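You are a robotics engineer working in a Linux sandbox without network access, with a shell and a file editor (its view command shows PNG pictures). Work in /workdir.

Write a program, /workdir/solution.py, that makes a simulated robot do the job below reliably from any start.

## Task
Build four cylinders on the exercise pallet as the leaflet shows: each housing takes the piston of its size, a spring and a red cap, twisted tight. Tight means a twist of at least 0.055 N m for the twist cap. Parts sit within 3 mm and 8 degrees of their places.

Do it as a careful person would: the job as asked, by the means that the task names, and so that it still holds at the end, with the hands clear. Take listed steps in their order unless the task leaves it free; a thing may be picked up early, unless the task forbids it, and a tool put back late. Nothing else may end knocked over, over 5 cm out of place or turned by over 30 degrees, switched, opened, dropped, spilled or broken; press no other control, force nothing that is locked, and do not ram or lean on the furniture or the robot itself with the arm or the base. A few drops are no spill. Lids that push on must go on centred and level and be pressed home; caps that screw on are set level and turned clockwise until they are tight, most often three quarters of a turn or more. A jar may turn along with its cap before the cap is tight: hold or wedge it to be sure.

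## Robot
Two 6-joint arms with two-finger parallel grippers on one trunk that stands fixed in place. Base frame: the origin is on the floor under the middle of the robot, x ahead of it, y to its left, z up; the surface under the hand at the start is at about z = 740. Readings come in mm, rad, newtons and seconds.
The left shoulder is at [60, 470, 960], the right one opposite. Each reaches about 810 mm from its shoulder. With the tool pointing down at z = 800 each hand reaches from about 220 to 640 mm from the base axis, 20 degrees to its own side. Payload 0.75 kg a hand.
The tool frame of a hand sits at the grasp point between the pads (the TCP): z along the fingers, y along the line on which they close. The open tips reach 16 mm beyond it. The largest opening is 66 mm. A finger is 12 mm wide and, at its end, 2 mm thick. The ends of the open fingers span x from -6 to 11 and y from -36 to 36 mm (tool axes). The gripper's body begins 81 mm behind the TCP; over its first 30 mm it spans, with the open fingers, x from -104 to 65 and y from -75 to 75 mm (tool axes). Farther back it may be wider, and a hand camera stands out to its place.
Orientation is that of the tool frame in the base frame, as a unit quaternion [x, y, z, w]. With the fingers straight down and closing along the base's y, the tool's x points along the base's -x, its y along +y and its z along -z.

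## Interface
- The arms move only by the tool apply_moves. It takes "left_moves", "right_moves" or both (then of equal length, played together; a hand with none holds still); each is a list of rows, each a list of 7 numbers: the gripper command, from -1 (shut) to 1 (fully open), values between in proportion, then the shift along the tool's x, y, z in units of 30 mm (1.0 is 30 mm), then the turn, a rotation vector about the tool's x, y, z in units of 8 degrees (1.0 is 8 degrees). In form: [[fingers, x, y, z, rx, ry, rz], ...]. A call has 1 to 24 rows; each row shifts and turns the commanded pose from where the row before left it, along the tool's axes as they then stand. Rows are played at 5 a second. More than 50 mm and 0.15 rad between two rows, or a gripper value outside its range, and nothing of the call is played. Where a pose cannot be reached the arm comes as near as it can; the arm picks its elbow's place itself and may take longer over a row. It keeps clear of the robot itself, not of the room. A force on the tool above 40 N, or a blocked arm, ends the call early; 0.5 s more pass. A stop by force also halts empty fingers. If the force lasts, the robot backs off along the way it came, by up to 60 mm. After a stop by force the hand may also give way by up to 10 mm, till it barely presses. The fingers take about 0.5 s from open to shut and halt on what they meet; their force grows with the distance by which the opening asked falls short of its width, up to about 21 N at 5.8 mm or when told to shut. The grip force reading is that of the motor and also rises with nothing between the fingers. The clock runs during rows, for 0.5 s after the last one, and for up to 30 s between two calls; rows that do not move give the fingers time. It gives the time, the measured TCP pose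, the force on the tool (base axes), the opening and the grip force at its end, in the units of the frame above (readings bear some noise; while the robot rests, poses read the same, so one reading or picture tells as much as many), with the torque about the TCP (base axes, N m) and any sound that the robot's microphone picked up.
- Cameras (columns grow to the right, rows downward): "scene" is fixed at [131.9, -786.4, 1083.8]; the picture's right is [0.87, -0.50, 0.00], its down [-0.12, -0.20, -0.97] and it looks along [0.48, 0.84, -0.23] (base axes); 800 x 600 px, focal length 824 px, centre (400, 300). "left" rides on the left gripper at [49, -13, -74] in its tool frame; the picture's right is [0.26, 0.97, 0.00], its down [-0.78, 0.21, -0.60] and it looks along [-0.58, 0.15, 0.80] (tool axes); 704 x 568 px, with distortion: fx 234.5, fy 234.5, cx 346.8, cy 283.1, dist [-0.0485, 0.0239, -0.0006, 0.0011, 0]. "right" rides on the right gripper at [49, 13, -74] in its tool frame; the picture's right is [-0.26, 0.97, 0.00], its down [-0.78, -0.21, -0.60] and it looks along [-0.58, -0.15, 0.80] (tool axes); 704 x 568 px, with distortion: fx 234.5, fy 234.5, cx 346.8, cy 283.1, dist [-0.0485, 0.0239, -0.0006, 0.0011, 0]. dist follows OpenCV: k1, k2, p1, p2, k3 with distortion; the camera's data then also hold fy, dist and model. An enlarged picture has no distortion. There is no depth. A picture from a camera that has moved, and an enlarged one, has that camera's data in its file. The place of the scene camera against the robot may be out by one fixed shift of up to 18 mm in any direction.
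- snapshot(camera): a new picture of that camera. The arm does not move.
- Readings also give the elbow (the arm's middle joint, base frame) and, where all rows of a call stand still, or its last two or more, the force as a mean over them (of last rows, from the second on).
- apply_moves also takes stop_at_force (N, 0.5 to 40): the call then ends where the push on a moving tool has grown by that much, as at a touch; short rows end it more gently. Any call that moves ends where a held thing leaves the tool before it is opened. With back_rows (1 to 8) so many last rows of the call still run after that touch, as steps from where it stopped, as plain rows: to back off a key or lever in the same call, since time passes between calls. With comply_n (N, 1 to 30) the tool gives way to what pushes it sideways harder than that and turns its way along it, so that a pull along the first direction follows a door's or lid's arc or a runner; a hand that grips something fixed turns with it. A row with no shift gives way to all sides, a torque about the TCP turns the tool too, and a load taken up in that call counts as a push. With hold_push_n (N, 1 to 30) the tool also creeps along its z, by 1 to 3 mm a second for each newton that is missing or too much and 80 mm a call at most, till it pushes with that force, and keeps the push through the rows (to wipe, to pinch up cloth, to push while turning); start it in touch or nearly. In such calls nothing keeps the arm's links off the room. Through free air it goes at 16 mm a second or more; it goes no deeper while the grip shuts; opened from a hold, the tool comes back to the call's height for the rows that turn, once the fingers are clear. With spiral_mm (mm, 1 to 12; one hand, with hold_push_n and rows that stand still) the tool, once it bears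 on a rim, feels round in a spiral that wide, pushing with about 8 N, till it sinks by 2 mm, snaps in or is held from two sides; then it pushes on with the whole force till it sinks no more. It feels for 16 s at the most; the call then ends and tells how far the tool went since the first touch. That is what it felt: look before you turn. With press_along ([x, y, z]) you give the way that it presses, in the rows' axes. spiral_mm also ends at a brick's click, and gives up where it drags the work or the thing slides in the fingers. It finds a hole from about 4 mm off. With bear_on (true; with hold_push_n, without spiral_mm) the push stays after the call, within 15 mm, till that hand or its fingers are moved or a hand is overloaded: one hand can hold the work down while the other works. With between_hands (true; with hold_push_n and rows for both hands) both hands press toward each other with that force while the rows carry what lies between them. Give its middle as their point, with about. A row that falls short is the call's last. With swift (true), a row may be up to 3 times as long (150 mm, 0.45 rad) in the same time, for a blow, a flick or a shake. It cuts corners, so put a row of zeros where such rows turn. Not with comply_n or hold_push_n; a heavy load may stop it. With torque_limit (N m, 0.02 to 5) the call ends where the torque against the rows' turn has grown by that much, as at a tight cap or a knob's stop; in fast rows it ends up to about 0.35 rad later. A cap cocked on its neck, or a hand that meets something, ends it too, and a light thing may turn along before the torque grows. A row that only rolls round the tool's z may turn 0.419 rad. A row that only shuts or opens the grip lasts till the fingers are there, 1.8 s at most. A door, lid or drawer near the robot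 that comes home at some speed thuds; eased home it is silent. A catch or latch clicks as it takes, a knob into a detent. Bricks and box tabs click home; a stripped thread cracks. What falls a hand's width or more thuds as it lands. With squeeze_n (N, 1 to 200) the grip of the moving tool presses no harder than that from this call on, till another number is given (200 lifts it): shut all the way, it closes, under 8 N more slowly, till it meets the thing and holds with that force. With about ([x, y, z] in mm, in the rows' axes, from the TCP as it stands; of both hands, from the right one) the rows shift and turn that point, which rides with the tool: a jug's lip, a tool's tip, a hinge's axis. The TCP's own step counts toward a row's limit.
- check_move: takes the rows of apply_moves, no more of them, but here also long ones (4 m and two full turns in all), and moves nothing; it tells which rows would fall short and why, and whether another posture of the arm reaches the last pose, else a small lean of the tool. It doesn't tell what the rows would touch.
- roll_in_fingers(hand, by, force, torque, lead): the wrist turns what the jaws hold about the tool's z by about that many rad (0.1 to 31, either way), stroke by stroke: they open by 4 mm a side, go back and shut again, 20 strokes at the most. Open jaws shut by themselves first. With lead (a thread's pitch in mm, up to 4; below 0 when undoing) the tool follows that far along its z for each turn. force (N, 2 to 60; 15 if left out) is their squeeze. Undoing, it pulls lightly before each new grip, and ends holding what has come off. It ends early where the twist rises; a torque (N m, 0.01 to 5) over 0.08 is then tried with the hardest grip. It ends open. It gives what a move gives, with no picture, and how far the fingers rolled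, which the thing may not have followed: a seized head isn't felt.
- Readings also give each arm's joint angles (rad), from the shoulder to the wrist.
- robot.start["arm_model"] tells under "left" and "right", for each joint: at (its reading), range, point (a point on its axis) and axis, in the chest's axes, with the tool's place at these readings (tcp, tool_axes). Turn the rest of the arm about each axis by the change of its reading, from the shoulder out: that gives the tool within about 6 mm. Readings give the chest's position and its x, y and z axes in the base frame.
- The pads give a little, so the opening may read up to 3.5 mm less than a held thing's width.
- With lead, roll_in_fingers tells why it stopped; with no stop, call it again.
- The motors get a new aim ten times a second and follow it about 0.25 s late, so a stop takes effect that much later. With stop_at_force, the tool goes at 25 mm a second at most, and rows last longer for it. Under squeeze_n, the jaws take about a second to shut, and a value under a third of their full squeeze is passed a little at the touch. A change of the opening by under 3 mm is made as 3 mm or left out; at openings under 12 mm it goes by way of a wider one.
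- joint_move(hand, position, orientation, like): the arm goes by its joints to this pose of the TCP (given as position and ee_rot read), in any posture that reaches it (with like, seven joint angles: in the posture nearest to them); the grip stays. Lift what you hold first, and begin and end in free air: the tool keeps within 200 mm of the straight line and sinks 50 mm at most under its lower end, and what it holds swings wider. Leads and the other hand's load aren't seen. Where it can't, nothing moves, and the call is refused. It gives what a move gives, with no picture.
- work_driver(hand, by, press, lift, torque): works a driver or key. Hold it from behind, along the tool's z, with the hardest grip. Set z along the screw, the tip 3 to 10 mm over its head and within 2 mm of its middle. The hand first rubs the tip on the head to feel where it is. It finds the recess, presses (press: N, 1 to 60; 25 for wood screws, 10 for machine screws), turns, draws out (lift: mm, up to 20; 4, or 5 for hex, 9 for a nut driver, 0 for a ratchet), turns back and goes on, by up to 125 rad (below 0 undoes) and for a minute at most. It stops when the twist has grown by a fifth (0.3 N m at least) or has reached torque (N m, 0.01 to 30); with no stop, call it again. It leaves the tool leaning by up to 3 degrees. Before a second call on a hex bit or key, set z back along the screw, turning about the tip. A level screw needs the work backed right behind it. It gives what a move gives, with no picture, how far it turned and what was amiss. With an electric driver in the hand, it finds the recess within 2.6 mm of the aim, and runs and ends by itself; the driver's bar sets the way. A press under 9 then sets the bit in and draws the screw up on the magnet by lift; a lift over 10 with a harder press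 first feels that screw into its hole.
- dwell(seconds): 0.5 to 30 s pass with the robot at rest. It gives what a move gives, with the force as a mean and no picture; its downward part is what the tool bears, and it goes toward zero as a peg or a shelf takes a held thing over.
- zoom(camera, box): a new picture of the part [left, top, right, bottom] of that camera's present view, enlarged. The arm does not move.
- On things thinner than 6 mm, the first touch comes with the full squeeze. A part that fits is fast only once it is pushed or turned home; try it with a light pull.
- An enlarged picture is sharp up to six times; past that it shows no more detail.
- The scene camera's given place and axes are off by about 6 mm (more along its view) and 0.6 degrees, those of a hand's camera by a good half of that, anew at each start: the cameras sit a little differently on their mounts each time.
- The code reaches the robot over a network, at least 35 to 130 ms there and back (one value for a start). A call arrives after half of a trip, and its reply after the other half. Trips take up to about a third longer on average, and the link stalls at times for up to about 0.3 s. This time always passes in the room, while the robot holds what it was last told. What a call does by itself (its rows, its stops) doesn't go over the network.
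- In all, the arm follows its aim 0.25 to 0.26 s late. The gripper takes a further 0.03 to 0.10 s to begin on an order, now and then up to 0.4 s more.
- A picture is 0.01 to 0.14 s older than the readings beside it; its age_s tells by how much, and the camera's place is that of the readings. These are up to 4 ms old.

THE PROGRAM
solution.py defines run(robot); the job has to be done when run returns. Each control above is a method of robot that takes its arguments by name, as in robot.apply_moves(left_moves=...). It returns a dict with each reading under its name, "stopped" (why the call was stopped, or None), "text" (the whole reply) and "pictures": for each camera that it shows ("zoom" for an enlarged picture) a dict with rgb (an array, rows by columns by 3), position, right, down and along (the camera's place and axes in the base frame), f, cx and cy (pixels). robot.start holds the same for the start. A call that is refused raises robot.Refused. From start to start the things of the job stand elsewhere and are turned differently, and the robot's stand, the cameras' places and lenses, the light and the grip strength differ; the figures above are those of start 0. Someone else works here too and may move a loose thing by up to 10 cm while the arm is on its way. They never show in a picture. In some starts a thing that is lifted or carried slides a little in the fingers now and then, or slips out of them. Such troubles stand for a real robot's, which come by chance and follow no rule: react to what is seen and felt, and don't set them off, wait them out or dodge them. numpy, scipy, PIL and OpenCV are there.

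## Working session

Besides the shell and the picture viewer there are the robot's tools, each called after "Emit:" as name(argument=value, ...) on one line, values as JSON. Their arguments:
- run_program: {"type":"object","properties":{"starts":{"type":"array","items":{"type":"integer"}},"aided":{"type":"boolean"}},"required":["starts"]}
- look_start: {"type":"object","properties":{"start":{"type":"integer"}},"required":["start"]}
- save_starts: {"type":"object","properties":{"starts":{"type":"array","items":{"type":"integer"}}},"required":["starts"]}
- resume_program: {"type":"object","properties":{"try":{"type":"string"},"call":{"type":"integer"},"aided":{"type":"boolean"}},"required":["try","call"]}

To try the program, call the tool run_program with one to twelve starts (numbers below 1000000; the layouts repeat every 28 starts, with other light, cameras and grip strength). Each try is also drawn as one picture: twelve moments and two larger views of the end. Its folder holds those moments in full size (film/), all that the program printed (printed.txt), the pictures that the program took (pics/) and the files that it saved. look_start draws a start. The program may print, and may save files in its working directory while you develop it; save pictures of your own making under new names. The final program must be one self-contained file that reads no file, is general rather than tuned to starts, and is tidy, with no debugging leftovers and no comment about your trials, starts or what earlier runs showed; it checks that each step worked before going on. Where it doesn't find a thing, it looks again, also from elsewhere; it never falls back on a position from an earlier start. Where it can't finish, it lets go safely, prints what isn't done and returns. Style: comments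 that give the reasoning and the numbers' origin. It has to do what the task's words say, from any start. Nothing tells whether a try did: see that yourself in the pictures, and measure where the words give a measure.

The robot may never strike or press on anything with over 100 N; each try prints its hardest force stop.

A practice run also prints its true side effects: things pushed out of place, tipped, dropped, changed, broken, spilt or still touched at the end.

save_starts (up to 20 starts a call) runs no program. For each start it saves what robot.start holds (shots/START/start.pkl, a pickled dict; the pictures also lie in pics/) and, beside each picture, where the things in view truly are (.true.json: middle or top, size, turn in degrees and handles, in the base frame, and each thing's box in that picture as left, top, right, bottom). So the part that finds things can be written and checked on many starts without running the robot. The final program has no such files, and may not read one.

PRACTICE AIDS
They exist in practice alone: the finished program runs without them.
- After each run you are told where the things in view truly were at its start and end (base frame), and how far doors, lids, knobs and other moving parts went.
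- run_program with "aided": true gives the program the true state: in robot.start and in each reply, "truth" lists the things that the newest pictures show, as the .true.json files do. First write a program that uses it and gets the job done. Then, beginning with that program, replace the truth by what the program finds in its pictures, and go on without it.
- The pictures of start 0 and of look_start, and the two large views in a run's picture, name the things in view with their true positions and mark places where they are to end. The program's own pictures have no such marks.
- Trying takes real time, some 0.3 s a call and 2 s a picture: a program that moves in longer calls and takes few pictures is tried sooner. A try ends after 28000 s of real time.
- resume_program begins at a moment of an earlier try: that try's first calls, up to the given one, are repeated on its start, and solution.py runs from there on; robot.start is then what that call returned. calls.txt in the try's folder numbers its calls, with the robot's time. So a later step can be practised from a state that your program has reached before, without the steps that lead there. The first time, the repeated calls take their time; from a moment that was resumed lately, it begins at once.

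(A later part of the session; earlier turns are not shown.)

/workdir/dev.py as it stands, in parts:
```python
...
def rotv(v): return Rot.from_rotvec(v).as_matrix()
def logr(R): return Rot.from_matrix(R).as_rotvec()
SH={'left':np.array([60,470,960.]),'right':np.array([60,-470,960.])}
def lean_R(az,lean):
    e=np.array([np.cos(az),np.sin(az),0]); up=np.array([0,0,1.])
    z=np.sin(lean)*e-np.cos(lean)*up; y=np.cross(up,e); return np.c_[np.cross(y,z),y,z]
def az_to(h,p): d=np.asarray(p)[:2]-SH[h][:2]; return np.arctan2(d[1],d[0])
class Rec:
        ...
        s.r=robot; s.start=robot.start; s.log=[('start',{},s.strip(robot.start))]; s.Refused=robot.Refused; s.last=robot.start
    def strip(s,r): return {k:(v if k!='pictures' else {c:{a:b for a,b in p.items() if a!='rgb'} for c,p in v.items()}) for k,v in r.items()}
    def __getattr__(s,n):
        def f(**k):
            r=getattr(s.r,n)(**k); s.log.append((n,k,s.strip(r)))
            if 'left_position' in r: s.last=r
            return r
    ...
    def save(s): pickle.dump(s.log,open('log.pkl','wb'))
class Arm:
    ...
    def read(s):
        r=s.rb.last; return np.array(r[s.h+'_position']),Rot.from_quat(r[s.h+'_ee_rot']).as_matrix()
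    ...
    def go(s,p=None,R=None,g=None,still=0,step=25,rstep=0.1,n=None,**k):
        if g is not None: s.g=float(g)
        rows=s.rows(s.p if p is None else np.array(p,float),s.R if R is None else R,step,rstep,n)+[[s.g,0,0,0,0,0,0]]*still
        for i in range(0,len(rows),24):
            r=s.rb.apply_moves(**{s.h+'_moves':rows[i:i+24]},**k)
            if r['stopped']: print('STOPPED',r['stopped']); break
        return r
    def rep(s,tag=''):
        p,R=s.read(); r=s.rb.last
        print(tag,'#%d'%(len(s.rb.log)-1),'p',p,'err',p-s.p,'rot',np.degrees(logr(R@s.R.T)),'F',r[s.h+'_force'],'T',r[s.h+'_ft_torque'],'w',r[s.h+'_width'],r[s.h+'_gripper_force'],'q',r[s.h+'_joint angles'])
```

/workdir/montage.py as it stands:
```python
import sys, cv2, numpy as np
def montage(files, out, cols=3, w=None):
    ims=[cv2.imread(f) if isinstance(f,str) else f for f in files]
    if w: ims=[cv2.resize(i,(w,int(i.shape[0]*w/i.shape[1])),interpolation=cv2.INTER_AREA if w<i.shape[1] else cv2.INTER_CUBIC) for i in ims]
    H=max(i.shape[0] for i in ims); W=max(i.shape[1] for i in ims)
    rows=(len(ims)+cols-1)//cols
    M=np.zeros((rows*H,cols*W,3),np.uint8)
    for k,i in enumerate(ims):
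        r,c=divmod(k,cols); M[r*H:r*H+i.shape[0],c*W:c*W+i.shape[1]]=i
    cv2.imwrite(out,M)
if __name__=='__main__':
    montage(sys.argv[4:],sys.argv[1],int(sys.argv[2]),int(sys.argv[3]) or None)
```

```bash
cd /workdir; cat > kin_t.py <<'EOF'
from dev import *
import pickle
log=pickle.load(open('runs/005_start3/log.pkl','rb'))
st=log[0][2]; m=st['arm_model']['left']
J=[0,1,3,4,5,6]
# zero-config model
at=np.array(m['at'])[J]; pts=np.array(m['point'])[J]; ax=np.array(m['axis'])[J]; ax/=np.linalg.norm(ax,axis=1)[:,None]
def fk(q):
    R=np.eye(3); t=np.zeros(3); P=[];A=[]
    for i in range(6):
        P.append(R@pts[i]+t); A.append(R@ax[i])
        Ri=rotv(ax[i]*(q[i]-at[i])); t=t+R@(pts[i]-Ri@pts[i]); R=R@Ri
    return R@np.array(m['tcp'])+t+[0,0,960], R@np.array(m['tool_axes']).T, np.array(P), np.array(A)
p,R,P,A=fk(np.zeros(6)); np.set_printoptions(precision=4); print(p,R,P,A,sep='\n')
for s in (0,5,9):
  for h in('left','right'):
    m=pickle.load(open(f'shots/{s}/start.pkl','rb'))['arm_model'][h]
    at=np.array(m['at'])[J]; pts=np.array(m['point'])[J]; ax=np.array(m['axis'])[J]; ax/=np.linalg.norm(ax,axis=1)[:,None]
    p,R,P,A=fk(np.zeros(6)); print(s,h,p,P[2],P[4],np.round(A).tolist(), np.round(R,3).tolist())
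m=st['arm_model']['left'];at=np.array(m['at'])[J]; pts=np.array(m['point'])[J]; ax=np.array(m['axis'])[J]; ax/=np.linalg.norm(ax,axis=1)[:,None]
for n,k,r in log[::4]:
    if 'left_position' in r:
        p,R,P,A=fk(np.array(r['left_joint angles'])[J]); print(p-r['left_position'],np.degrees(logr(R@Rot.from_quat(r['left_ee_rot']).as_matrix().T)),P[2]+[0,0,960]-r['left_elbow'],r['left_elbow'])
EOF
python3 kin_t.py
```

```text
[ 119.4226  469.9673 1759.6989]
[[ 1.      0.0007 -0.0008]
 [-0.0007  1.     -0.    ]
 [ 0.0008 -0.      1.    ]]
[[ 60.     470.     -48.    ]
 [ 60.     470.       0.    ]
 [119.5486 470.0583 299.9885]
 [119.558  470.0418 500.0123]
 [119.5139 470.006  599.9812]
 [119.51   470.0003 704.7911]]
[[ 0.      0.     -1.    ]
 [ 0.      1.      0.    ]
 [ 0.      1.     -0.    ]
 [ 0.0001 -0.     -1.    ]
 [-0.0001  1.     -0.    ]
 [-0.      0.     -1.    ]]
0 left [ 119.4661  469.9757 1759.7612] [119.5448 469.981  300.0231] [119.5076 469.9826 600.0368] [[0.0, 0.0, -1.0], [-0.0, 1.0, 0.0], [-0.0, 1.0, 0.0], [0.0, -0.0, -1.0], [-0.0, 1.0, -0.0], [0.0, 0.0, -1.0]] [[1.0, 0.001, -0.001], [-0.001, 1.0, -0.0], [0.001, 0.0, 1.0]]
0 right [ 119.51   -470.1073 1759.7382] [ 119.5382 -469.9841  299.9594] [ 119.5425 -470.0172  600.0009] [[0.0, 0.0, 1.0], [-0.0, 1.0, 0.0], [-0.0, 1.0, 0.0], [-0.0, -0.0, 1.0], [-0.0, 1.0, 0.0], [0.0, -0.0, 1.0]] [[1.0, -0.001, -0.001], [0.001, 1.0, -0.0], [0.001, 0.0, 1.0]]
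5 left [ 119.4853  469.9993 1759.6956] [119.5697 469.9895 300.0368] [119.5999 469.9473 599.9738] [[0.0, 0.0, -1.0], [-0.0, 1.0, 0.0], [-0.0, 1.0, 0.0], [0.0, 0.0, -1.0], [-0.0, 1.0, -0.0], [0.0, -0.0, -1.0]] [[1.0, 0.001, -0.001], [-0.001, 1.0, 0.0], [0.001, -0.0, 1.0]]
5 right [ 119.399  -470.0498 1759.7802] [ 119.5221 -470.0332  300.0358] [ 119.5221 -470.0158  600.0496] [[0.0, 0.0, 1.0], [0.0, 1.0, 0.0], [0.0, 1.0, -0.0], [0.0, 0.0, 1.0], [-0.0, 1.0, 0.0], [0.0, -0.0, 1.0]] [[1.0, -0.001, -0.001], [0.001, 1.0, 0.0], [0.001, 0.0, 1.0]]
9 left [ 119.3195  469.9507 1759.8493] [119.5065 469.9518 300.0011] [119.4526 470.0455 600.0265] [[0.0, 0.0, -1.0], [0.0, 1.0, 0.0], [0.0, 1.0, -0.0], [-0.0, 0.0, -1.0], [-0.0, 1.0, -0.0], [0.0, 0.0, -1.0]] [[1.0, 0.001, -0.001], [-0.001, 1.0, 0.0], [0.001, 0.0, 1.0]]
9 right [ 119.4343 -469.9901 1759.754 ] [ 119.5466 -469.9308  300.0334] [ 119.5445 -470.0395  600.0286] [[0.0, 0.0, 1.0], [-0.0, 1.0, 0.0], [-0.0, 1.0, -0.0], [-0.0, 0.0, 1.0], [-0.0, 1.0, 0.0], [-0.0, -0.0, 1.0]] [[1.0, -0.001, -0.001], [0.001, 1.0, -0.0], [0.001, 0.0, 1.0]]
[0.0449 0.0027 0.5728] [0.0852 0.0213 0.0438] [-0.3057 -0.1139 -0.0011] [148.0, 412.1, 1247.2]
[-0.0393  0.2158  0.2083] [-0.0419 -0.042  -0.0143] [-0.3758 -0.0549  0.3162] [232.1, 324.9, 1167.0]
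[ 0.3715  0.352  -0.1886] [-0.0267 -0.0436  0.0574] [ 0.3052 -0.0408  0.1902] [235.9, 322.9, 1161.9]
[ 0.1485  0.4964 -0.2646] [-0.023   0.058   0.0626] [-0.2181 -0.0813 -0.1155] [239.0, 322.9, 1159.9]
[-0.0609 -0.2347  0.815 ] [-0.0782 -0.0567 -0.1037] [-0.1538  0.1188  0.2472] [237.0, 321.0, 1160.0]
[ 0.0336  0.0223 -0.465 ] [-0.0621  0.1301 -0.0562] [ 0.5532  0.3958 -0.3079] [235.0, 323.9, 1164.0]
[-0.2387 -0.1624  0.0524] [ 0.0836 -0.0306 -0.003 ] [-0.662  -0.2931  0.3893] [235.2, 326.9, 1165.8]
[-0.4773 -0.3925 -0.2907] [0.1075 0.08   0.0327] [0.6135 0.2775 0.2893] [231.9, 323.9, 1165.9]
[-0.2067  0.0658 -0.7389] [ 0.1092  0.1478 -0.0142] [0.6135 0.2775 0.2893] [231.9, 323.9, 1165.9]
[-0.1154 -0.1471 -0.1343] [-0.001   0.0159 -0.0116] [0.456  0.4107 0.5151] [231.9, 323.9, 1165.9]
[0.1421 0.0212 0.2446] [ 0.0276 -0.0175 -0.0311] [0.456  0.4107 0.5151] [231.9, 323.9, 1165.9]
```

```bash
cd /workdir; cat >> dev.py <<'EOF'

def Ry(a): c,s=np.cos(a),np.sin(a); return np.array([[c,0,s],[0,1,0],[-s,0,c]])
def Rz(a): c,s=np.cos(a),np.sin(a); return np.array([[c,-s,0],[s,c,0],[0,0,1]])
SG={'left':-1,'right':1}
def fk(h,q):
    s=SG[h]; A=Rz(s*q[0])@Ry(q[1]); B=A@Ry(q[2]); R=B@Rz(s*q[3])@Ry(q[4])@Rz(s*q[5])
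    return SH[h]+A@[59.55,0,300]+B[:,2]*300+R[:,2]*199.7,R
def ik(h,p,R):
    s=SG[h]; w=np.asarray(p)-R[:,2]*199.7-SH[h]; az=np.arctan2(w[1],w[0]); r=np.hypot(w[0],w[1]); d=np.hypot(r,w[2])
    a=np.hypot(59.55,300); b=300; o=np.arctan2(59.55,300)
    c=(d*d-a*a-b*b)/(2*a*b)
    if abs(c)>1: return None
    e=np.arccos(c); q2=np.arctan2(r,w[2])-np.arctan2(b*np.sin(e),a+b*np.cos(e))-o; q3=e+o
    M=(Rz(az)@Ry(q2+q3)).T@R
    return np.array([s*az,q2,q3,s*np.arctan2(M[1,2],M[0,2]),np.arccos(np.clip(M[2,2],-1,1)),s*np.arctan2(M[2,1],-M[2,0])])
def proj(pic,P):
    d=np.atleast_2d(P)-pic['position']; x=d@pic['right']/(d@pic['along']); y=d@pic['down']/(d@pic['along'])
    if 'dist' in pic:
        k1,k2,p1,p2,k3=pic['dist']; r2=x*x+y*y; g=1+k1*r2+k2*r2*r2+k3*r2**3
        x,y=x*g+2*p1*x*y+p2*(r2+2*x*x),y*g+p1*(r2+2*y*y)+2*p2*x*y
    return np.c_[pic['cx']+pic['f']*x,pic['cy']+pic.get('fy',pic['f'])*y]
def zoom_at(rb,cam,pic,P,half):
    u,v=proj(pic,P)[0]; H,W=pic['rgb'].shape[:2]; hh=half*H/W
    return rb.zoom(camera=cam,box=[float(u-half),float(v-hh),float(u+half),float(v+hh)])['pictures']['zoom']
EOF
cat > solution.py <<'EOF'
import sys,os; sys.path.insert(0,'/workdir')
from dev import *
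def run(robot):
    rb=Rec(robot); L=Arm(rb,'left'); Rr=Arm(rb,'right')
    Rr.go([330,-330,1000]); L.go([300,400,1000])
    sc=rb.snapshot(camera='scene')['pictures']['scene']
    zoom_at(rb,'scene',sc,[520,35,790],130)
    zoom_at(rb,'scene',sc,[475,35,790],66)
    zoom_at(rb,'scene',sc,[565,35,790],66)
    for P,ln in (([440,75,850],10),([465,70,830],30),([555,70,830],35)):
        P=np.array(P,float); L.go(P,lean_R(az_to('left',P),np.radians(ln)),still=3); L.rep()
        pic=rb.snapshot(camera='left')['pictures']['left']
        zoom_at(rb,'left',pic,[P[0]+15,65,790],110)
    P=np.array([520,80,880.]); L.go(P,lean_R(az_to('left',P),np.radians(30)),still=2)
    c0=ik('left',L.p,L.R); np.set_printoptions(precision=1)
    for d in (1,-1,1):
        for i in range(12):
            c0=c0+d*0.005; L.go(*fk('left',c0),still=0)
            print(d,1000*(c0-ik('left',*L.read())))
    rb.save()
EOF
```

```text
(no output)
```

Emit:
run_program(starts=[4])

```text
start 4: the program ran to its end; ended at 49 s after 52 calls; force stops 0; side effects: none; picture: runs/006_start4/film.png
truly, at the start (base frame, mm): narrow housing middle [455.0, 279.0, 758.0], turned 122.0 degrees; narrow piston middle [508.0, 368.0, 760.0], turned -172.0 degrees; piston spring middle [498.0, -116.0, 756.0], turned 151.0 degrees; wide housing middle [628.0, 250.0, 760.0], turned 34.0 degrees; wide piston middle [530.0, 221.0, 760.0], turned -94.0 degrees; piston spring middle [495.0, -155.0, 756.0], turned 178.0 degrees; wide housing middle [459.0, 399.0, 758.0], turned -102.0 degrees; piston spring middle [434.0, -257.0, 748.0], turned -125.0 degrees; wide housing middle [609.0, 361.0, 760.0], turned 136.0 degrees; wide piston middle [663.0, 329.0, 760.0], turned -113.0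 degrees; piston spring middle [504.0, -228.0, 756.0], turned 165.0 degrees; twist cap middle [610.0, -126.0, 762.0], turned -90.0 degrees; twist cap middle [610.0, -195.0, 762.0], turned -65.0 degrees; twist cap middle [610.0, -265.0, 762.0], turned -40.0 degrees; twist cap middle [610.0, -334.0, 762.0], turned -15.0 degrees; exercise pallet middle [520.0, 35.0, 772.0], turned -90.0 degrees
truly, at the end (base frame, mm): narrow housing middle [455.0, 279.0, 758.0], turned 122.0 degrees; narrow piston middle [508.0, 368.0, 760.0], turned -172.0 degrees; piston spring middle [498.0, -116.0, 756.0], turned 151.0 degrees; wide housing middle [628.0, 250.0, 760.0], turned 34.0 degrees; wide piston middle [530.0, 221.0, 760.0], turned -94.0 degrees; piston spring middle [495.0, -155.0, 756.0], turned 178.0 degrees; wide housing middle [459.0, 399.0, 758.0], turned -102.0 degrees; wide piston middle [571.0, 471.0, 747.0], turned -4.0 degrees; piston spring middle [434.0, -257.0, 748.0], turned -125.0 degrees; wide housing middle [609.0, 361.0, 760.0], turned 136.0 degrees; wide piston middle [663.0, 329.0, 760.0], turned -113.0 degrees; piston spring middle [504.0, -228.0, 756.0], turned 165.0 degrees; twist cap middle [610.0, -126.0, 762.0], turned -90.0 degrees; twist cap middle [610.0, -195.0, 762.0], turned -65.0 degrees; twist cap middle [610.0, -265.0, 762.0], turned -40.0 degrees; twist cap middle [610.0, -334.0, 762.0], turned -15.0 degrees
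 #7 p [440.3  76.9 851.6] err [0.3 1.9 1.6] rot [0.26 0.05 0.3 ] F [-7.0, 6.4, -0.6] T [-0.16, -0.11, 0.04] w 66.0 0.0 q [0.803, 0.674, 0.0, 1.269, -0.003, 1.03, 0.003]
 #10 p [463.8  71.  818.8] err [ -1.2   1.  -11.2] rot [ 1.09  0.88 -0.19] F [6.0, -6.8, -3.0] T [0.14, 0.11, -0.04] w 66.0 0.1 q [0.78, 0.637, 0.0, 1.543, -0.005, 0.463, 0.002]
 #13 p [553.7  70.5 830.1] err [-1.3  0.5  0.1] rot [ 0.28 -0.05 -0.05] F [-6.8, 5.1, 1.4] T [-0.06, -0.13, -0.02] w 66.0 0.1 q [0.682, 0.782, 0.0, 1.262, -0.01, 0.489, 0.009]
1 [  1.2 -22.5   9.2  12.9   3.1  -8. ]
1 [  2.1 -18.5  16.3  10.4 -12.2  -3.9]
1 [  4.1 -13.   17.1   3.4  -8.1   1.1]
1 [ 3.2 -6.7 12.2  3.7 -3.3  4.4]
1 [ 2.5 -3.3  7.7  7.1 -2.3 -5.1]
1 [ 2.2  1.3  5.2  8.2  1.6 -6.1]
1 [ 4.1  5.1  8.   3.6  0.5 -0.9]
1 [3.3 5.8 8.2 6.6 0.8 0.8]
1 [ 2.5  3.6 11.7  9.1 -6.   2.1]
1 [ 0.9  5.9  5.   9.5  1.3 -6.1]
1 [ 3.7  4.9 10.1  8.9 -0.8 -5.1]
1 [ 2.5  5.3 10.3  7.8 -1.  -3. ]
-1 [-2.6 -1.2  8.1 10.  -9.6 -8.2]
-1 [-3.3 -5.6  0.9  3.7 -5.  -5.3]
-1 [ -5.1 -10.3  -3.6  13.3  -4.9 -14.4]
-1 [ -1.6 -14.4  -2.9   6.6  -6.6  -9.2]
-1 [ -4.9 -18.8  -2.6  11.7  -7.7 -13.7]
-1 [ -5.  -24.3  -2.7   8.9  -8.  -12.5]
-1 [ -2.  -28.    3.    3.8 -10.9  -8.2]
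-1 [ -4.2 -29.6   2.2   7.6 -11.7  -6.2]
-1 [ -2.8 -26.7  -4.3   1.6  -4.7  -0.8]
-1 [ -1.5 -31.1  -1.3  -1.3  -7.1  -0.2]
-1 [ -0.6 -29.7  -2.5  -1.4 -11.1  -1. ]
-1 [ -3.3 -30.6  -1.8   6.7  -8.5  -6.8]
1 [  2.6 -26.    5.4  -2.5  -1.2   4.9]
1 [  4.3 -21.8   3.3   3.    1.    4.9]
1 [  0.  -16.2   6.   11.9   2.8 -10.9]
1 [  4.4 -11.5  11.7   5.8   2.1  -4.1]
1 [ 4.1 -6.3 10.6  6.   2.2 -4.6]
1 [ 2.4 -1.5 12.8  7.  -5.  -5.3]
1 [ 4.1  3.9  8.7  5.8  0.1 -0.3]
1 [ 3.8  1.8 14.7  6.3 -6.3  3.3]
1 [ 3.9  3.9 10.   6.5 -2.1  5.1]
1 [  0.9   4.    9.2  12.9  -1.6 -10.3]
1 [ 3.4  4.2  8.9  5.4 -2.6  1.4]
1 [ 3.4  6.2  9.1  4.6  0.  -0.1]
```

```bash
cd /workdir; ls runs/006_start4/pics | grep png | tr '\n' ' '; python3 - <<'EOF'
from dev import *
log=pickle.load(open('runs/006_start4/log.pkl','rb'))
np.set_printoptions(precision=1)
P=np.array([520,80,880.]); c0=ik('left',P,lean_R(az_to('left',P),np.radians(30)))
J=[0,1,3,4,5,6]
for k,(n,a,r) in enumerate(log[-36:]):
    d=[1,-1,1][k//12]; c0=c0+d*.005
    p,R=fk('left',np.array(r['left_joint angles'])[J])
    print(d,1000*(c0-np.array(r['left_joint angles'])[J]),p-r['left_position'],r['left_ee_rot'],r['time_s'])
EOF
cd runs/006_start4/pics; python3 ../../../montage.py ../../../v/m1.png 2 0 $(ls *zoom.png)
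```

```text
000_left.png 000_right.png 000_scene.png 004_scene.png 005_zoom.png 006_zoom.png 007_zoom.png 009_left.png 011_zoom.png 013_left.png 014_zoom.png 016_left.png 018_zoom.png 1 [  1.2 -22.6  11.8  12.   -1.2  -5. ] [-0.1 -0.1  0.5] [0.332, 0.911, -0.084, 0.232] 18.1
1 [  3.2 -17.6  14.8   8.  -10.2   0. ] [0.2 0.3 0.2] [0.332, 0.913, -0.084, 0.222] 19.0
1 [  4.2 -12.6  17.8   5.   -8.2   3. ] [0.3 0.1 0.5] [0.33, 0.914, -0.088, 0.218] 19.9
1 [ 2.2 -7.6 15.8  4.  -7.2  4. ] [-0.1 -0.6  0.5] [0.331, 0.915, -0.089, 0.213] 20.7
1 [ 2.2 -2.6  8.8  8.  -2.2 -5. ] [ 0.3 -0.3  0.8] [0.327, 0.918, -0.089, 0.205] 21.5
1 [ 3.2  0.4  6.8  6.  -0.2 -3. ] [ 0.3  0.2 -0.1] [0.326, 0.92, -0.09, 0.2] 22.6
1 [ 3.2  3.4  9.8  5.  -2.2 -2. ] [-0.3 -0.2 -0.6] [0.325, 0.921, -0.092, 0.194] 23.4
1 [3.2 6.4 5.8 5.  2.8 2. ] [-0.4  0.  -0.3] [0.326, 0.922, -0.091, 0.187] 24.3
1 [ 3.2  4.4  9.8  8.  -5.2  3. ] [-0.1  0.5 -0.1] [0.327, 0.924, -0.089, 0.177] 25.1
1 [ 1.2  6.4  5.8 10.  -1.2 -6. ] [0.1 0.3 0.4] [0.323, 0.927, -0.09, 0.17] 26.1
1 [ 4.2  4.4 10.8  6.  -2.2 -1. ] [-0.1  0.  -0.1] [0.321, 0.929, -0.09, 0.163] 26.9
1 [ 2.2  4.4 11.8  8.  -4.2 -1. ] [-0.3  0.1 -0.2] [0.321, 0.93, -0.09, 0.155] 27.8
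-1 [-2.8 -0.6  6.8  8.  -9.2 -6. ] [-0.4 -0.1 -0. ] [0.323, 0.929, -0.087, 0.155] 28.7
-1 [-3.8 -5.6  1.8  5.  -7.2 -8. ] [-0.2  0.   0.1] [0.324, 0.928, -0.088, 0.159] 29.5
-1 [ -3.8 -10.6  -3.2  10.   -8.2 -11. ] [-0.2  0.6 -0.2] [0.325, 0.928, -0.084, 0.164] 30.4
-1 [ -1.8 -14.6  -2.2   5.   -8.2  -7. ] [-0.3 -0.2  0. ] [0.325, 0.927, -0.085, 0.169] 31.3
-1 [ -3.8 -19.6  -0.2   9.   -9.2 -12. ] [ 0.5 -0.   0.3] [0.327, 0.925, -0.083, 0.175] 32.2
-1 [ -4.8 -24.6  -4.2   7.   -7.2 -10. ] [-0.3  0.2 -0.6] [0.328, 0.924, -0.083, 0.18] 33.1
-1 [ -2.8 -27.6   3.8   8.  -11.2 -12. ] [ 0.2 -0.1  0.5] [0.328, 0.922, -0.084, 0.187] 34.0
-1 [ -4.8 -28.6   1.8   6.  -12.2  -4. ] [-0.4 -0.3  0.4] [0.332, 0.919, -0.082, 0.194] 34.8
-1 [ -2.8 -26.6  -3.2   3.   -7.2  -4. ] [0.  0.2 0.3] [0.333, 0.917, -0.084, 0.203] 35.7
-1 [ -0.8 -30.6  -1.2  -0.   -8.2   0. ] [0.3 0.5 0.2] [0.333, 0.916, -0.084, 0.209] 36.5
-1 [ -0.8 -28.6  -4.2  -2.  -10.2   2. ] [-0.3  0.   0.1] [0.333, 0.914, -0.083, 0.215] 37.4
-1 [ -3.8 -31.6   0.8   5.  -11.2  -5. ] [-0.1 -0.5  0.1] [0.335, 0.912, -0.081, 0.225] 38.2
1 [  1.2 -26.6   5.8  -0.   -3.2   3. ] [-0.5 -0.2 -0.4] [0.333, 0.911, -0.086, 0.225] 39.1
1 [  4.2 -21.6   2.8   3.    1.8   7. ] [-0. -0. -0.] [0.333, 0.913, -0.085, 0.22] 40.0
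1 [  1.2 -16.6   7.8  13.    1.8  -9. ] [0.8 0.4 0.3] [0.329, 0.915, -0.086, 0.217] 40.8
1 [  4.2 -11.6  10.8   6.    1.8  -4. ] [-0.3  0.2 -0.4] [0.327, 0.916, -0.089, 0.213] 41.7
1 [ 4.2 -6.6 11.8  4.   1.8 -3. ] [ 0.1 -0.3  0.2] [0.326, 0.918, -0.09, 0.207] 42.6
1 [ 3.2 -1.6 13.8  6.  -7.2 -3. ] [0.1 0.3 0.1] [0.326, 0.92, -0.09, 0.199] 43.4
1 [ 5.2  3.4 11.8  5.  -2.2  2. ] [0.7 0.1 0.6] [0.326, 0.921, -0.091, 0.194] 44.4
1 [ 3.2  1.4 14.8  7.  -6.2  2. ] [-0.2 -0.2 -0.2] [0.327, 0.922, -0.09, 0.185] 45.2
1 [ 3.2  4.4  9.8  7.  -3.2  7. ] [-0.4 -0.1  0.1] [0.327, 0.924, -0.09, 0.178] 46.1
1 [ 1.2  4.4  8.8 12.  -1.2 -6. ] [0.1 0.1 0.2] [0.322, 0.927, -0.089, 0.17] 47.0
1 [ 2.2  4.4 10.8  6.  -3.2 -1. ] [-0.  -0.8  0.7] [0.323, 0.928, -0.09, 0.161] 47.8
1 [ 4.2  5.4 10.8  4.  -2.2  4. ] [ 0.3  0.3 -0. ] [0.321, 0.93, -0.091, 0.155] 48.7
```

View /workdir/v/m1.png

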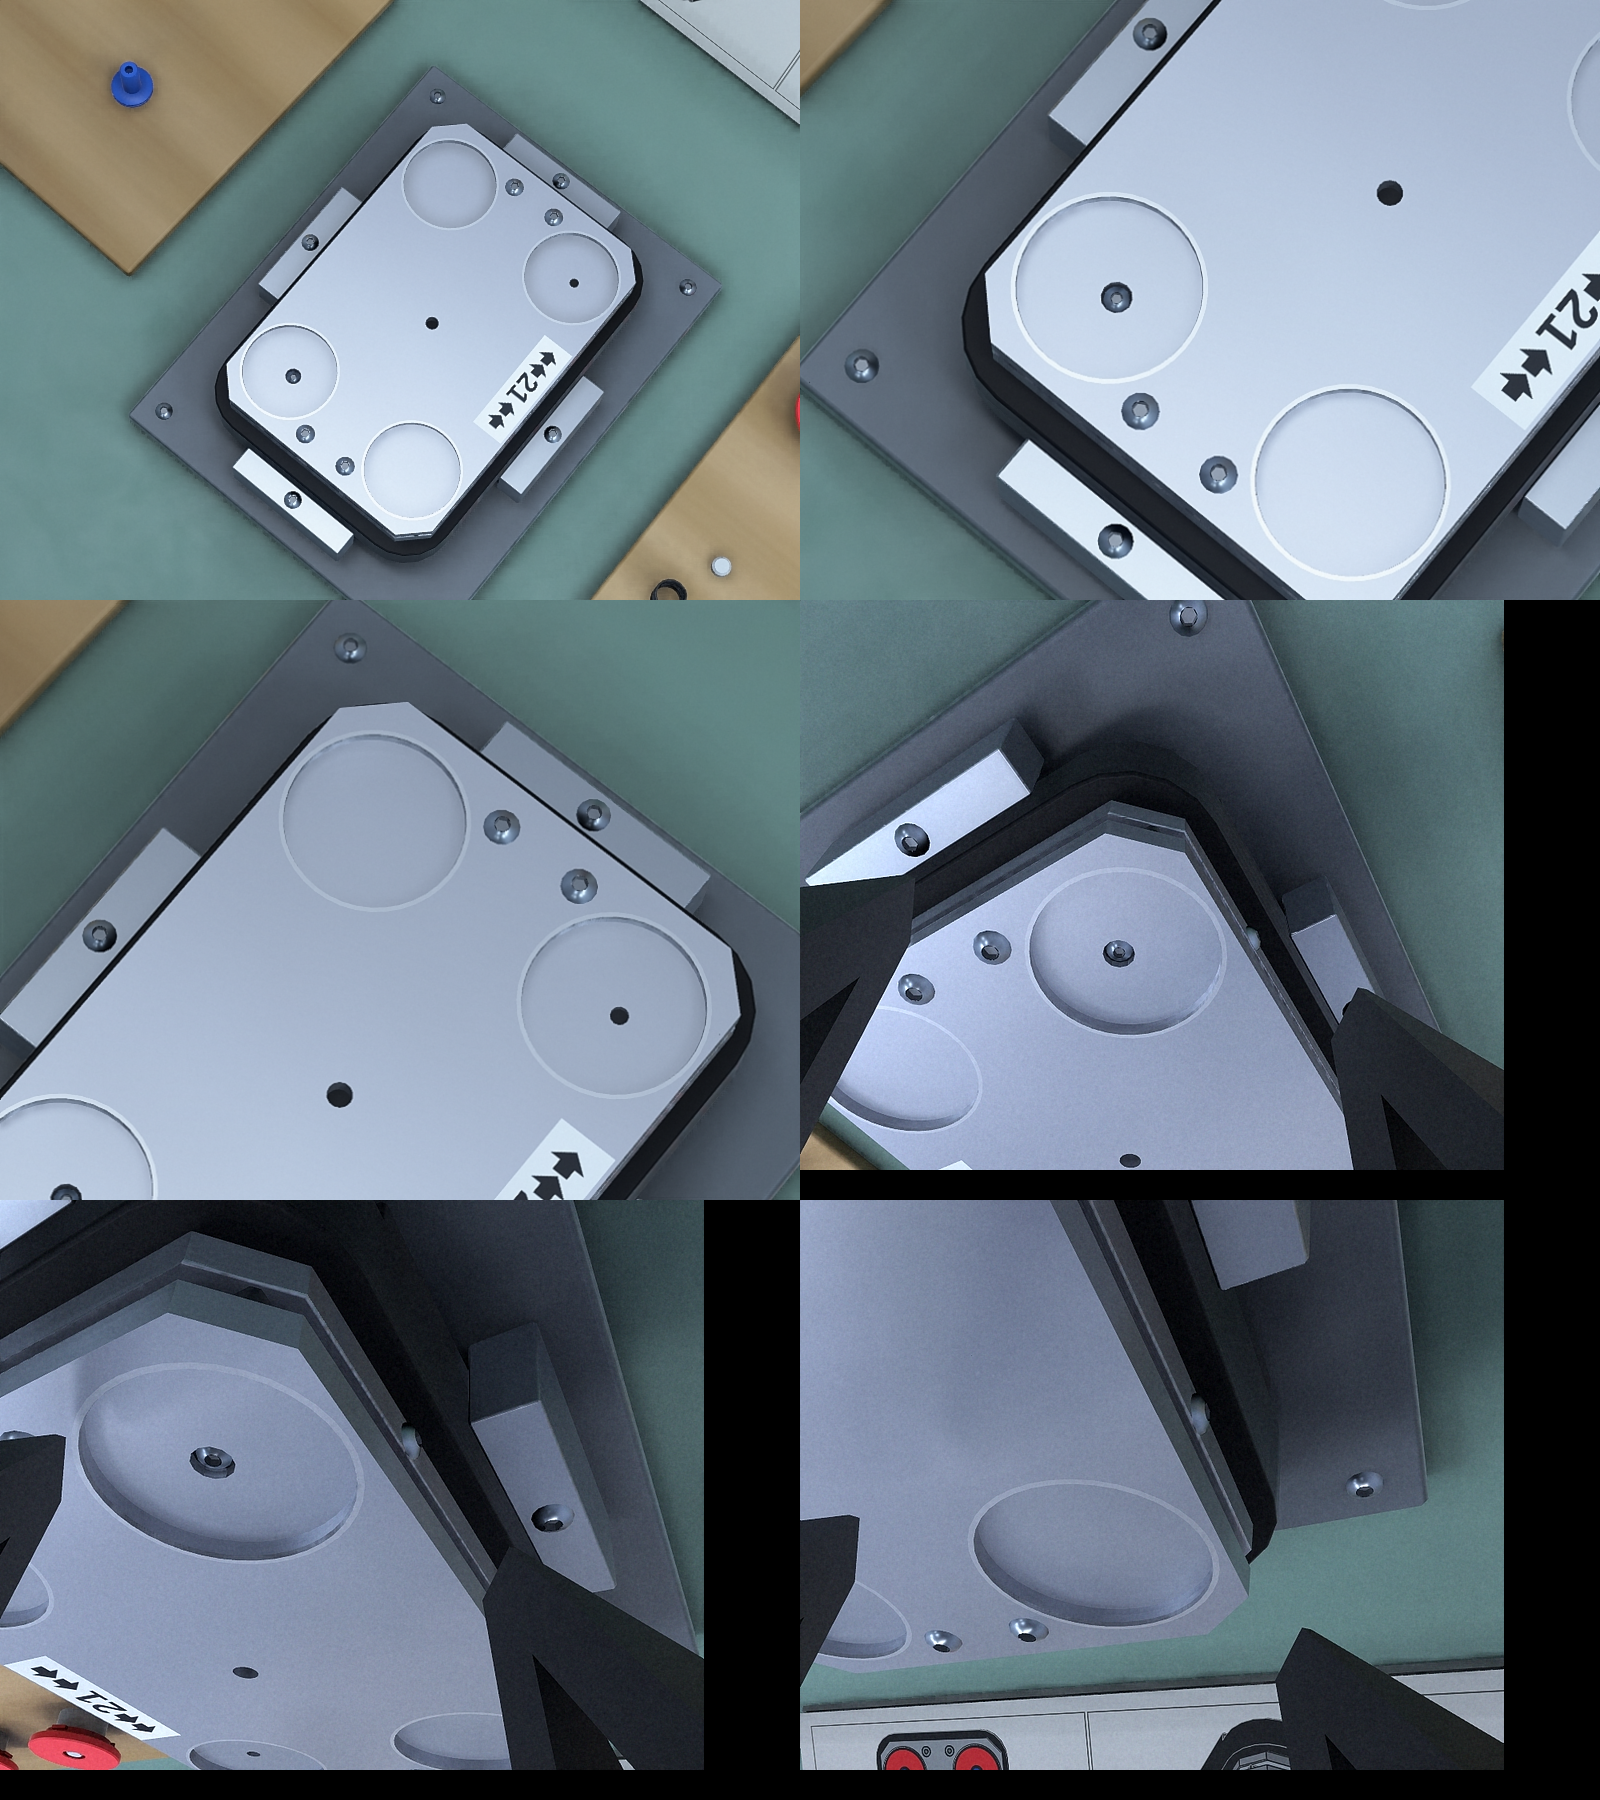

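```bash
cd /workdir; cat >> dev.py <<'EOF'
def load(f):
    import json,cv2
    d=json.load(open(f[:-4]+'.json')); p={k:(np.array(v) if isinstance(v,list) else v) for k,v in d.items()}
    p['rgb']=cv2.imread(f)[:,:,::-1].copy(); return p
def rectify(pic,z,x0,x1,y0,y1,s):
    import cv2
    X,Y=np.meshgrid(np.arange(x1,x0,-1/s),np.arange(y1,y0,-1/s),indexing='ij')
    uv=proj(pic,np.c_[X.ravel(),Y.ravel(),np.full(X.size,z)]).astype(np.float32).reshape(*X.shape,2)
    return cv2.remap(pic['rgb'],uv[...,0]-.5,uv[...,1]-.5,cv2.INTER_CUBIC)
EOF
python3 - <<'EOF'
from dev import *
import cv2
p=load('runs/006_start4/pics/005_zoom.png')
im=rectify(p,789,410,630,-65,135,5)[:,:,::-1].copy()
for k in range(0,1100,50):
    cv2.line(im,(0,k),(12,k),(0,0,255)); cv2.line(im,(k,0),(k,12),(0,0,255))
cv2.imwrite('v/a.png',im)
EOF
cat > solution.py <<'EOF'
import sys,os; sys.path.insert(0,'/workdir')
from dev import *
def run(robot):
    rb=Rec(robot); L=Arm(rb,'left'); Rr=Arm(rb,'right')
    sc=robot.start['pictures']['scene']
    L.go([300,400,1000])
    # gripper from the side and the front
    v=sc['along']; az=np.arctan2(v[1],v[0])
    P=np.array([480,-250,880.])
    for a,g in ((az-np.pi/2,1),(az,1),(az,-0.6)):
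        Rr.go(P,lean_R(a,0),g=g,still=4); Rr.rep(); zoom_at(rb,'scene',sc,P+[0,0,80],230)
    zoom_at(rb,'scene',sc,P+[0,0,20],90)
    Rr.go(P,lean_R(az-np.pi/2,0),still=2); zoom_at(rb,'scene',sc,P+[0,0,20],90)
    for h,A,T in (('left',L,[(556,338,760),(486,362,760),(656,317,760),(678,380,757)]),('right',Rr,[(611,-279,762),(513,-225,756),(691,-351,747)])):
        for t in T:
            t=np.array(t,float); R=lean_R(az_to(h,t),np.radians(15))
            A.go(t+[0,0,90]-R[:,2]*10,R,g=1); A.go(t-R[:,2]*45,R,still=3); A.rep()
            pic=rb.snapshot(camera=h)['pictures'][h]
            zoom_at(rb,h,pic,t,70)
            A.go(t+[0,0,90]-R[:,2]*10,R)
    rb.save()
EOF
```

```text
(no output)
```

View /workdir/v/a.png

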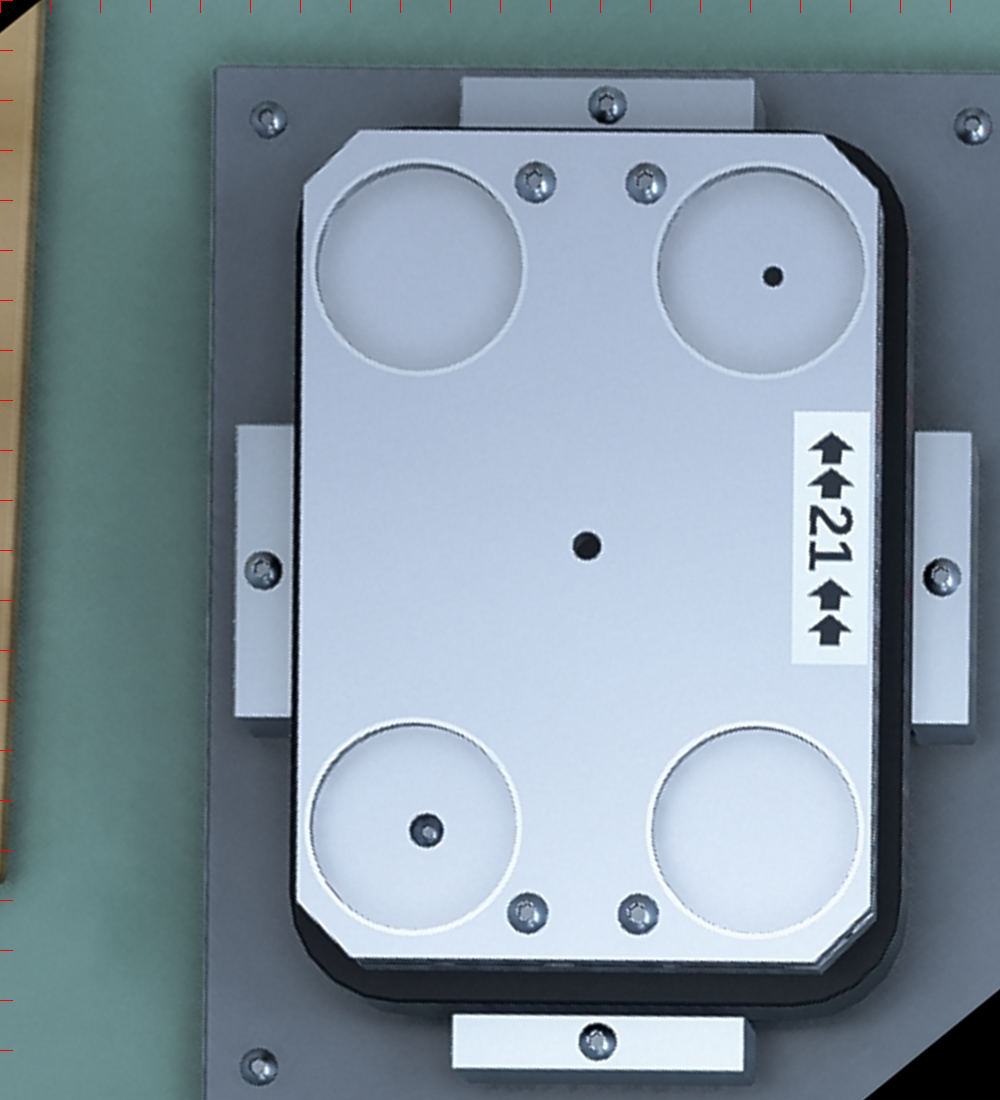

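Emit:
run_program(starts=[0])

```text
start 0: the program ran to its end; ended at 52 s after 45 calls; force stops 0; side effects: none; picture: runs/007_start0/film.png
truly, at the start (base frame, mm): narrow housing middle [678.0, 380.0, 757.0], turned -113.0 degrees; narrow piston middle [486.0, 362.0, 760.0], turned -126.0 degrees; piston spring middle [691.0, -351.0, 747.0], turned -92.0 degrees; wide housing middle [556.0, 338.0, 760.0], turned -47.0 degrees; wide piston middle [480.0, 419.0, 760.0], turned 178.0 degrees; piston spring middle [562.0, -361.0, 756.0], turned 169.0 degrees; wide housing middle [634.0, 450.0, 758.0], turned -96.0 degrees; wide piston middle [469.0, 323.0, 760.0], turned 77.0 degrees; piston spring middle [407.0, -256.0, 748.0], turned -173.0 degrees; wide housing middle [525.0, 189.0, 760.0], turned -11.0 degrees; wide piston middle [656.0, 317.0, 760.0], turned -78.0 degrees; piston spring middle [513.0, -225.0, 756.0], turned 100.0 degrees; twist cap middle [611.0, -140.0, 762.0], turned -89.0 degrees; twist cap middle [611.0, -210.0, 762.0], turned -64.0 degrees; twist cap middle [612.0, -279.0, 762.0], turned -39.0 degrees; twist cap middle [613.0, -349.0, 762.0], turned -14.0 degrees
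truly, at the end (base frame, mm): narrow housing middle [678.0, 380.0, 757.0], turned -113.0 degrees; narrow piston middle [486.0, 362.0, 760.0], turned -126.0 degrees; piston spring middle [691.0, -351.0, 747.0], turned -92.0 degrees; wide housing middle [556.0, 338.0, 760.0], turned -47.0 degrees; wide piston middle [480.0, 419.0, 760.0], turned 178.0 degrees; piston spring middle [562.0, -361.0, 756.0], turned 169.0 degrees; wide housing middle [634.0, 450.0, 758.0], turned -96.0 degrees; wide piston middle [469.0, 323.0, 760.0], turned 77.0 degrees; piston spring middle [407.0, -256.0, 748.0], turned -173.0 degrees; wide housing middle [525.0, 189.0, 760.0], turned -11.0 degrees; wide piston middle [656.0, 317.0, 760.0], turned -78.0 degrees; piston spring middle [513.0, -225.0, 756.0], turned 100.0 degrees; twist cap middle [611.0, -140.0, 762.0], turned -89.0 degrees; twist cap middle [611.0, -210.0, 762.0], turned -64.0 degrees; twist cap middle [612.0, -279.0, 762.0], turned -39.0 degrees; twist cap middle [613.0, -349.0, 762.0], turned -14.0 degrees
 #2 p [ 481.8 -249.   886. ] err [1.8 1.  6. ] rot [ 0.89 -0.24 -0.15] F [1.2, 0.5, 2.1] T [-0.12, 0.12, -0.02] w 66.0 0.1 q [0.478, 0.494, 0.0, 1.452, 0.012, 1.183, 0.993]
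 #4 p [ 480.  -249.   883.2] err [0.  1.  3.2] rot [ 0.88 -0.15 -0.34] F [-2.4, -1.8, -0.3] T [0.09, -0.12, 0.02] w 66.0 0.1 q [0.48, 0.496, 0.0, 1.461, 0.012, 1.178, -0.571]
 #6 p [ 479.9 -249.1  882.9] err [-0.1  0.9  2.9] rot [ 0.82 -0.05 -0.14] F [-1.0, -0.4, 0.5] T [0.04, 0.02, 0.01] w 13.3 0.1 q [0.48, 0.496, 0.0, 1.461, 0.012, 1.178, -0.574]
 #12 p [545.8 339.  808.2] err [ 1.06 -2.    4.73] rot [-0.39 -0.36 -0.09] F [1.7, -0.4, 2.9] T [0.07, 0.18, -0.04] w 66.0 0.0 q [0.262, 0.565, 0.0, 1.653, 0.009, 0.656, -0.005]
 #17 p [475.2 362.4 807.9] err [ 0.49 -2.46  4.43] rot [-0.37 -0.48 -0.18] F [0.2, 0.1, 3.0] T [0.07, 0.13, -0.03] w 66.0 0.0 q [0.251, 0.382, 0.0, 1.991, 0.009, 0.497, -0.007]
 #22 p [646.  317.8 806.9] err [ 1.28 -2.1   3.43] rot [-0.44 -0.24 -0.14] F [1.2, 0.3, 2.7] T [0.04, 0.17, 0.0] w 66.0 0.1 q [0.251, 0.892, 0.0, 1.03, 0.009, 0.955, -0.003]
 #27 p [667.1 379.6 802.4] err [ 0.63 -2.08  1.93] rot [-0.41  0.05  0.02] F [2.2, -0.5, 2.0] T [0.1, 0.17, 0.02] w 66.0 0.1 q [0.145, 0.939, 0.0, 0.951, 0.009, 0.991, -0.003]
 #32 p [ 600.8 -279.5  810.3] err [0.8  3.31 4.83] rot [ 0.73 -0.04  0.14] F [0.8, 0.6, 2.4] T [-0.09, 0.1, 0.02] w 66.0 0.0 q [0.335, 0.768, 0.0, 1.257, 0.014, 0.852, -0.009]
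 #37 p [ 504.1 -228.6  804.7] err [1.34 1.94 5.23] rot [ 0.77 -0.21 -0.06] F [1.9, 0.4, 1.9] T [-0.07, 0.14, -0.01] w 66.0 0.1 q [0.494, 0.576, 0.0, 1.648, 0.017, 0.646, -0.012]
 #42 p [ 679.3 -350.7  791.2] err [-0.25  2.46  0.73] rot [ 1.14 -0.01  0.  ] F [1.0, 0.0, 2.9] T [-0.01, 0.16, 0.0] w 66.0 0.1 q [0.185, 1.037, 0.0, 0.796, 0.021, 1.045, -0.009]
```

```bash
cd /workdir/runs/007_start0/pics; Z=($(ls *zoom.png)); echo ${Z[@]}; python3 ../../../montage.py ../../../v/m1.png 2 0 ${Z[0]} ${Z[1]} ${Z[3]} ${Z[4]};  python3 ../../../montage.py ../../../v/m2.png 3 600 ${Z[@]:5:7} $(ls *left.png | tail -1) $(ls *right.png | tail -1)
```

```text
004_zoom.png 006_zoom.png 009_zoom.png 010_zoom.png 012_zoom.png 017_zoom.png 023_zoom.png 029_zoom.png 034_zoom.png 040_zoom.png 046_zoom.png 052_zoom.png
```

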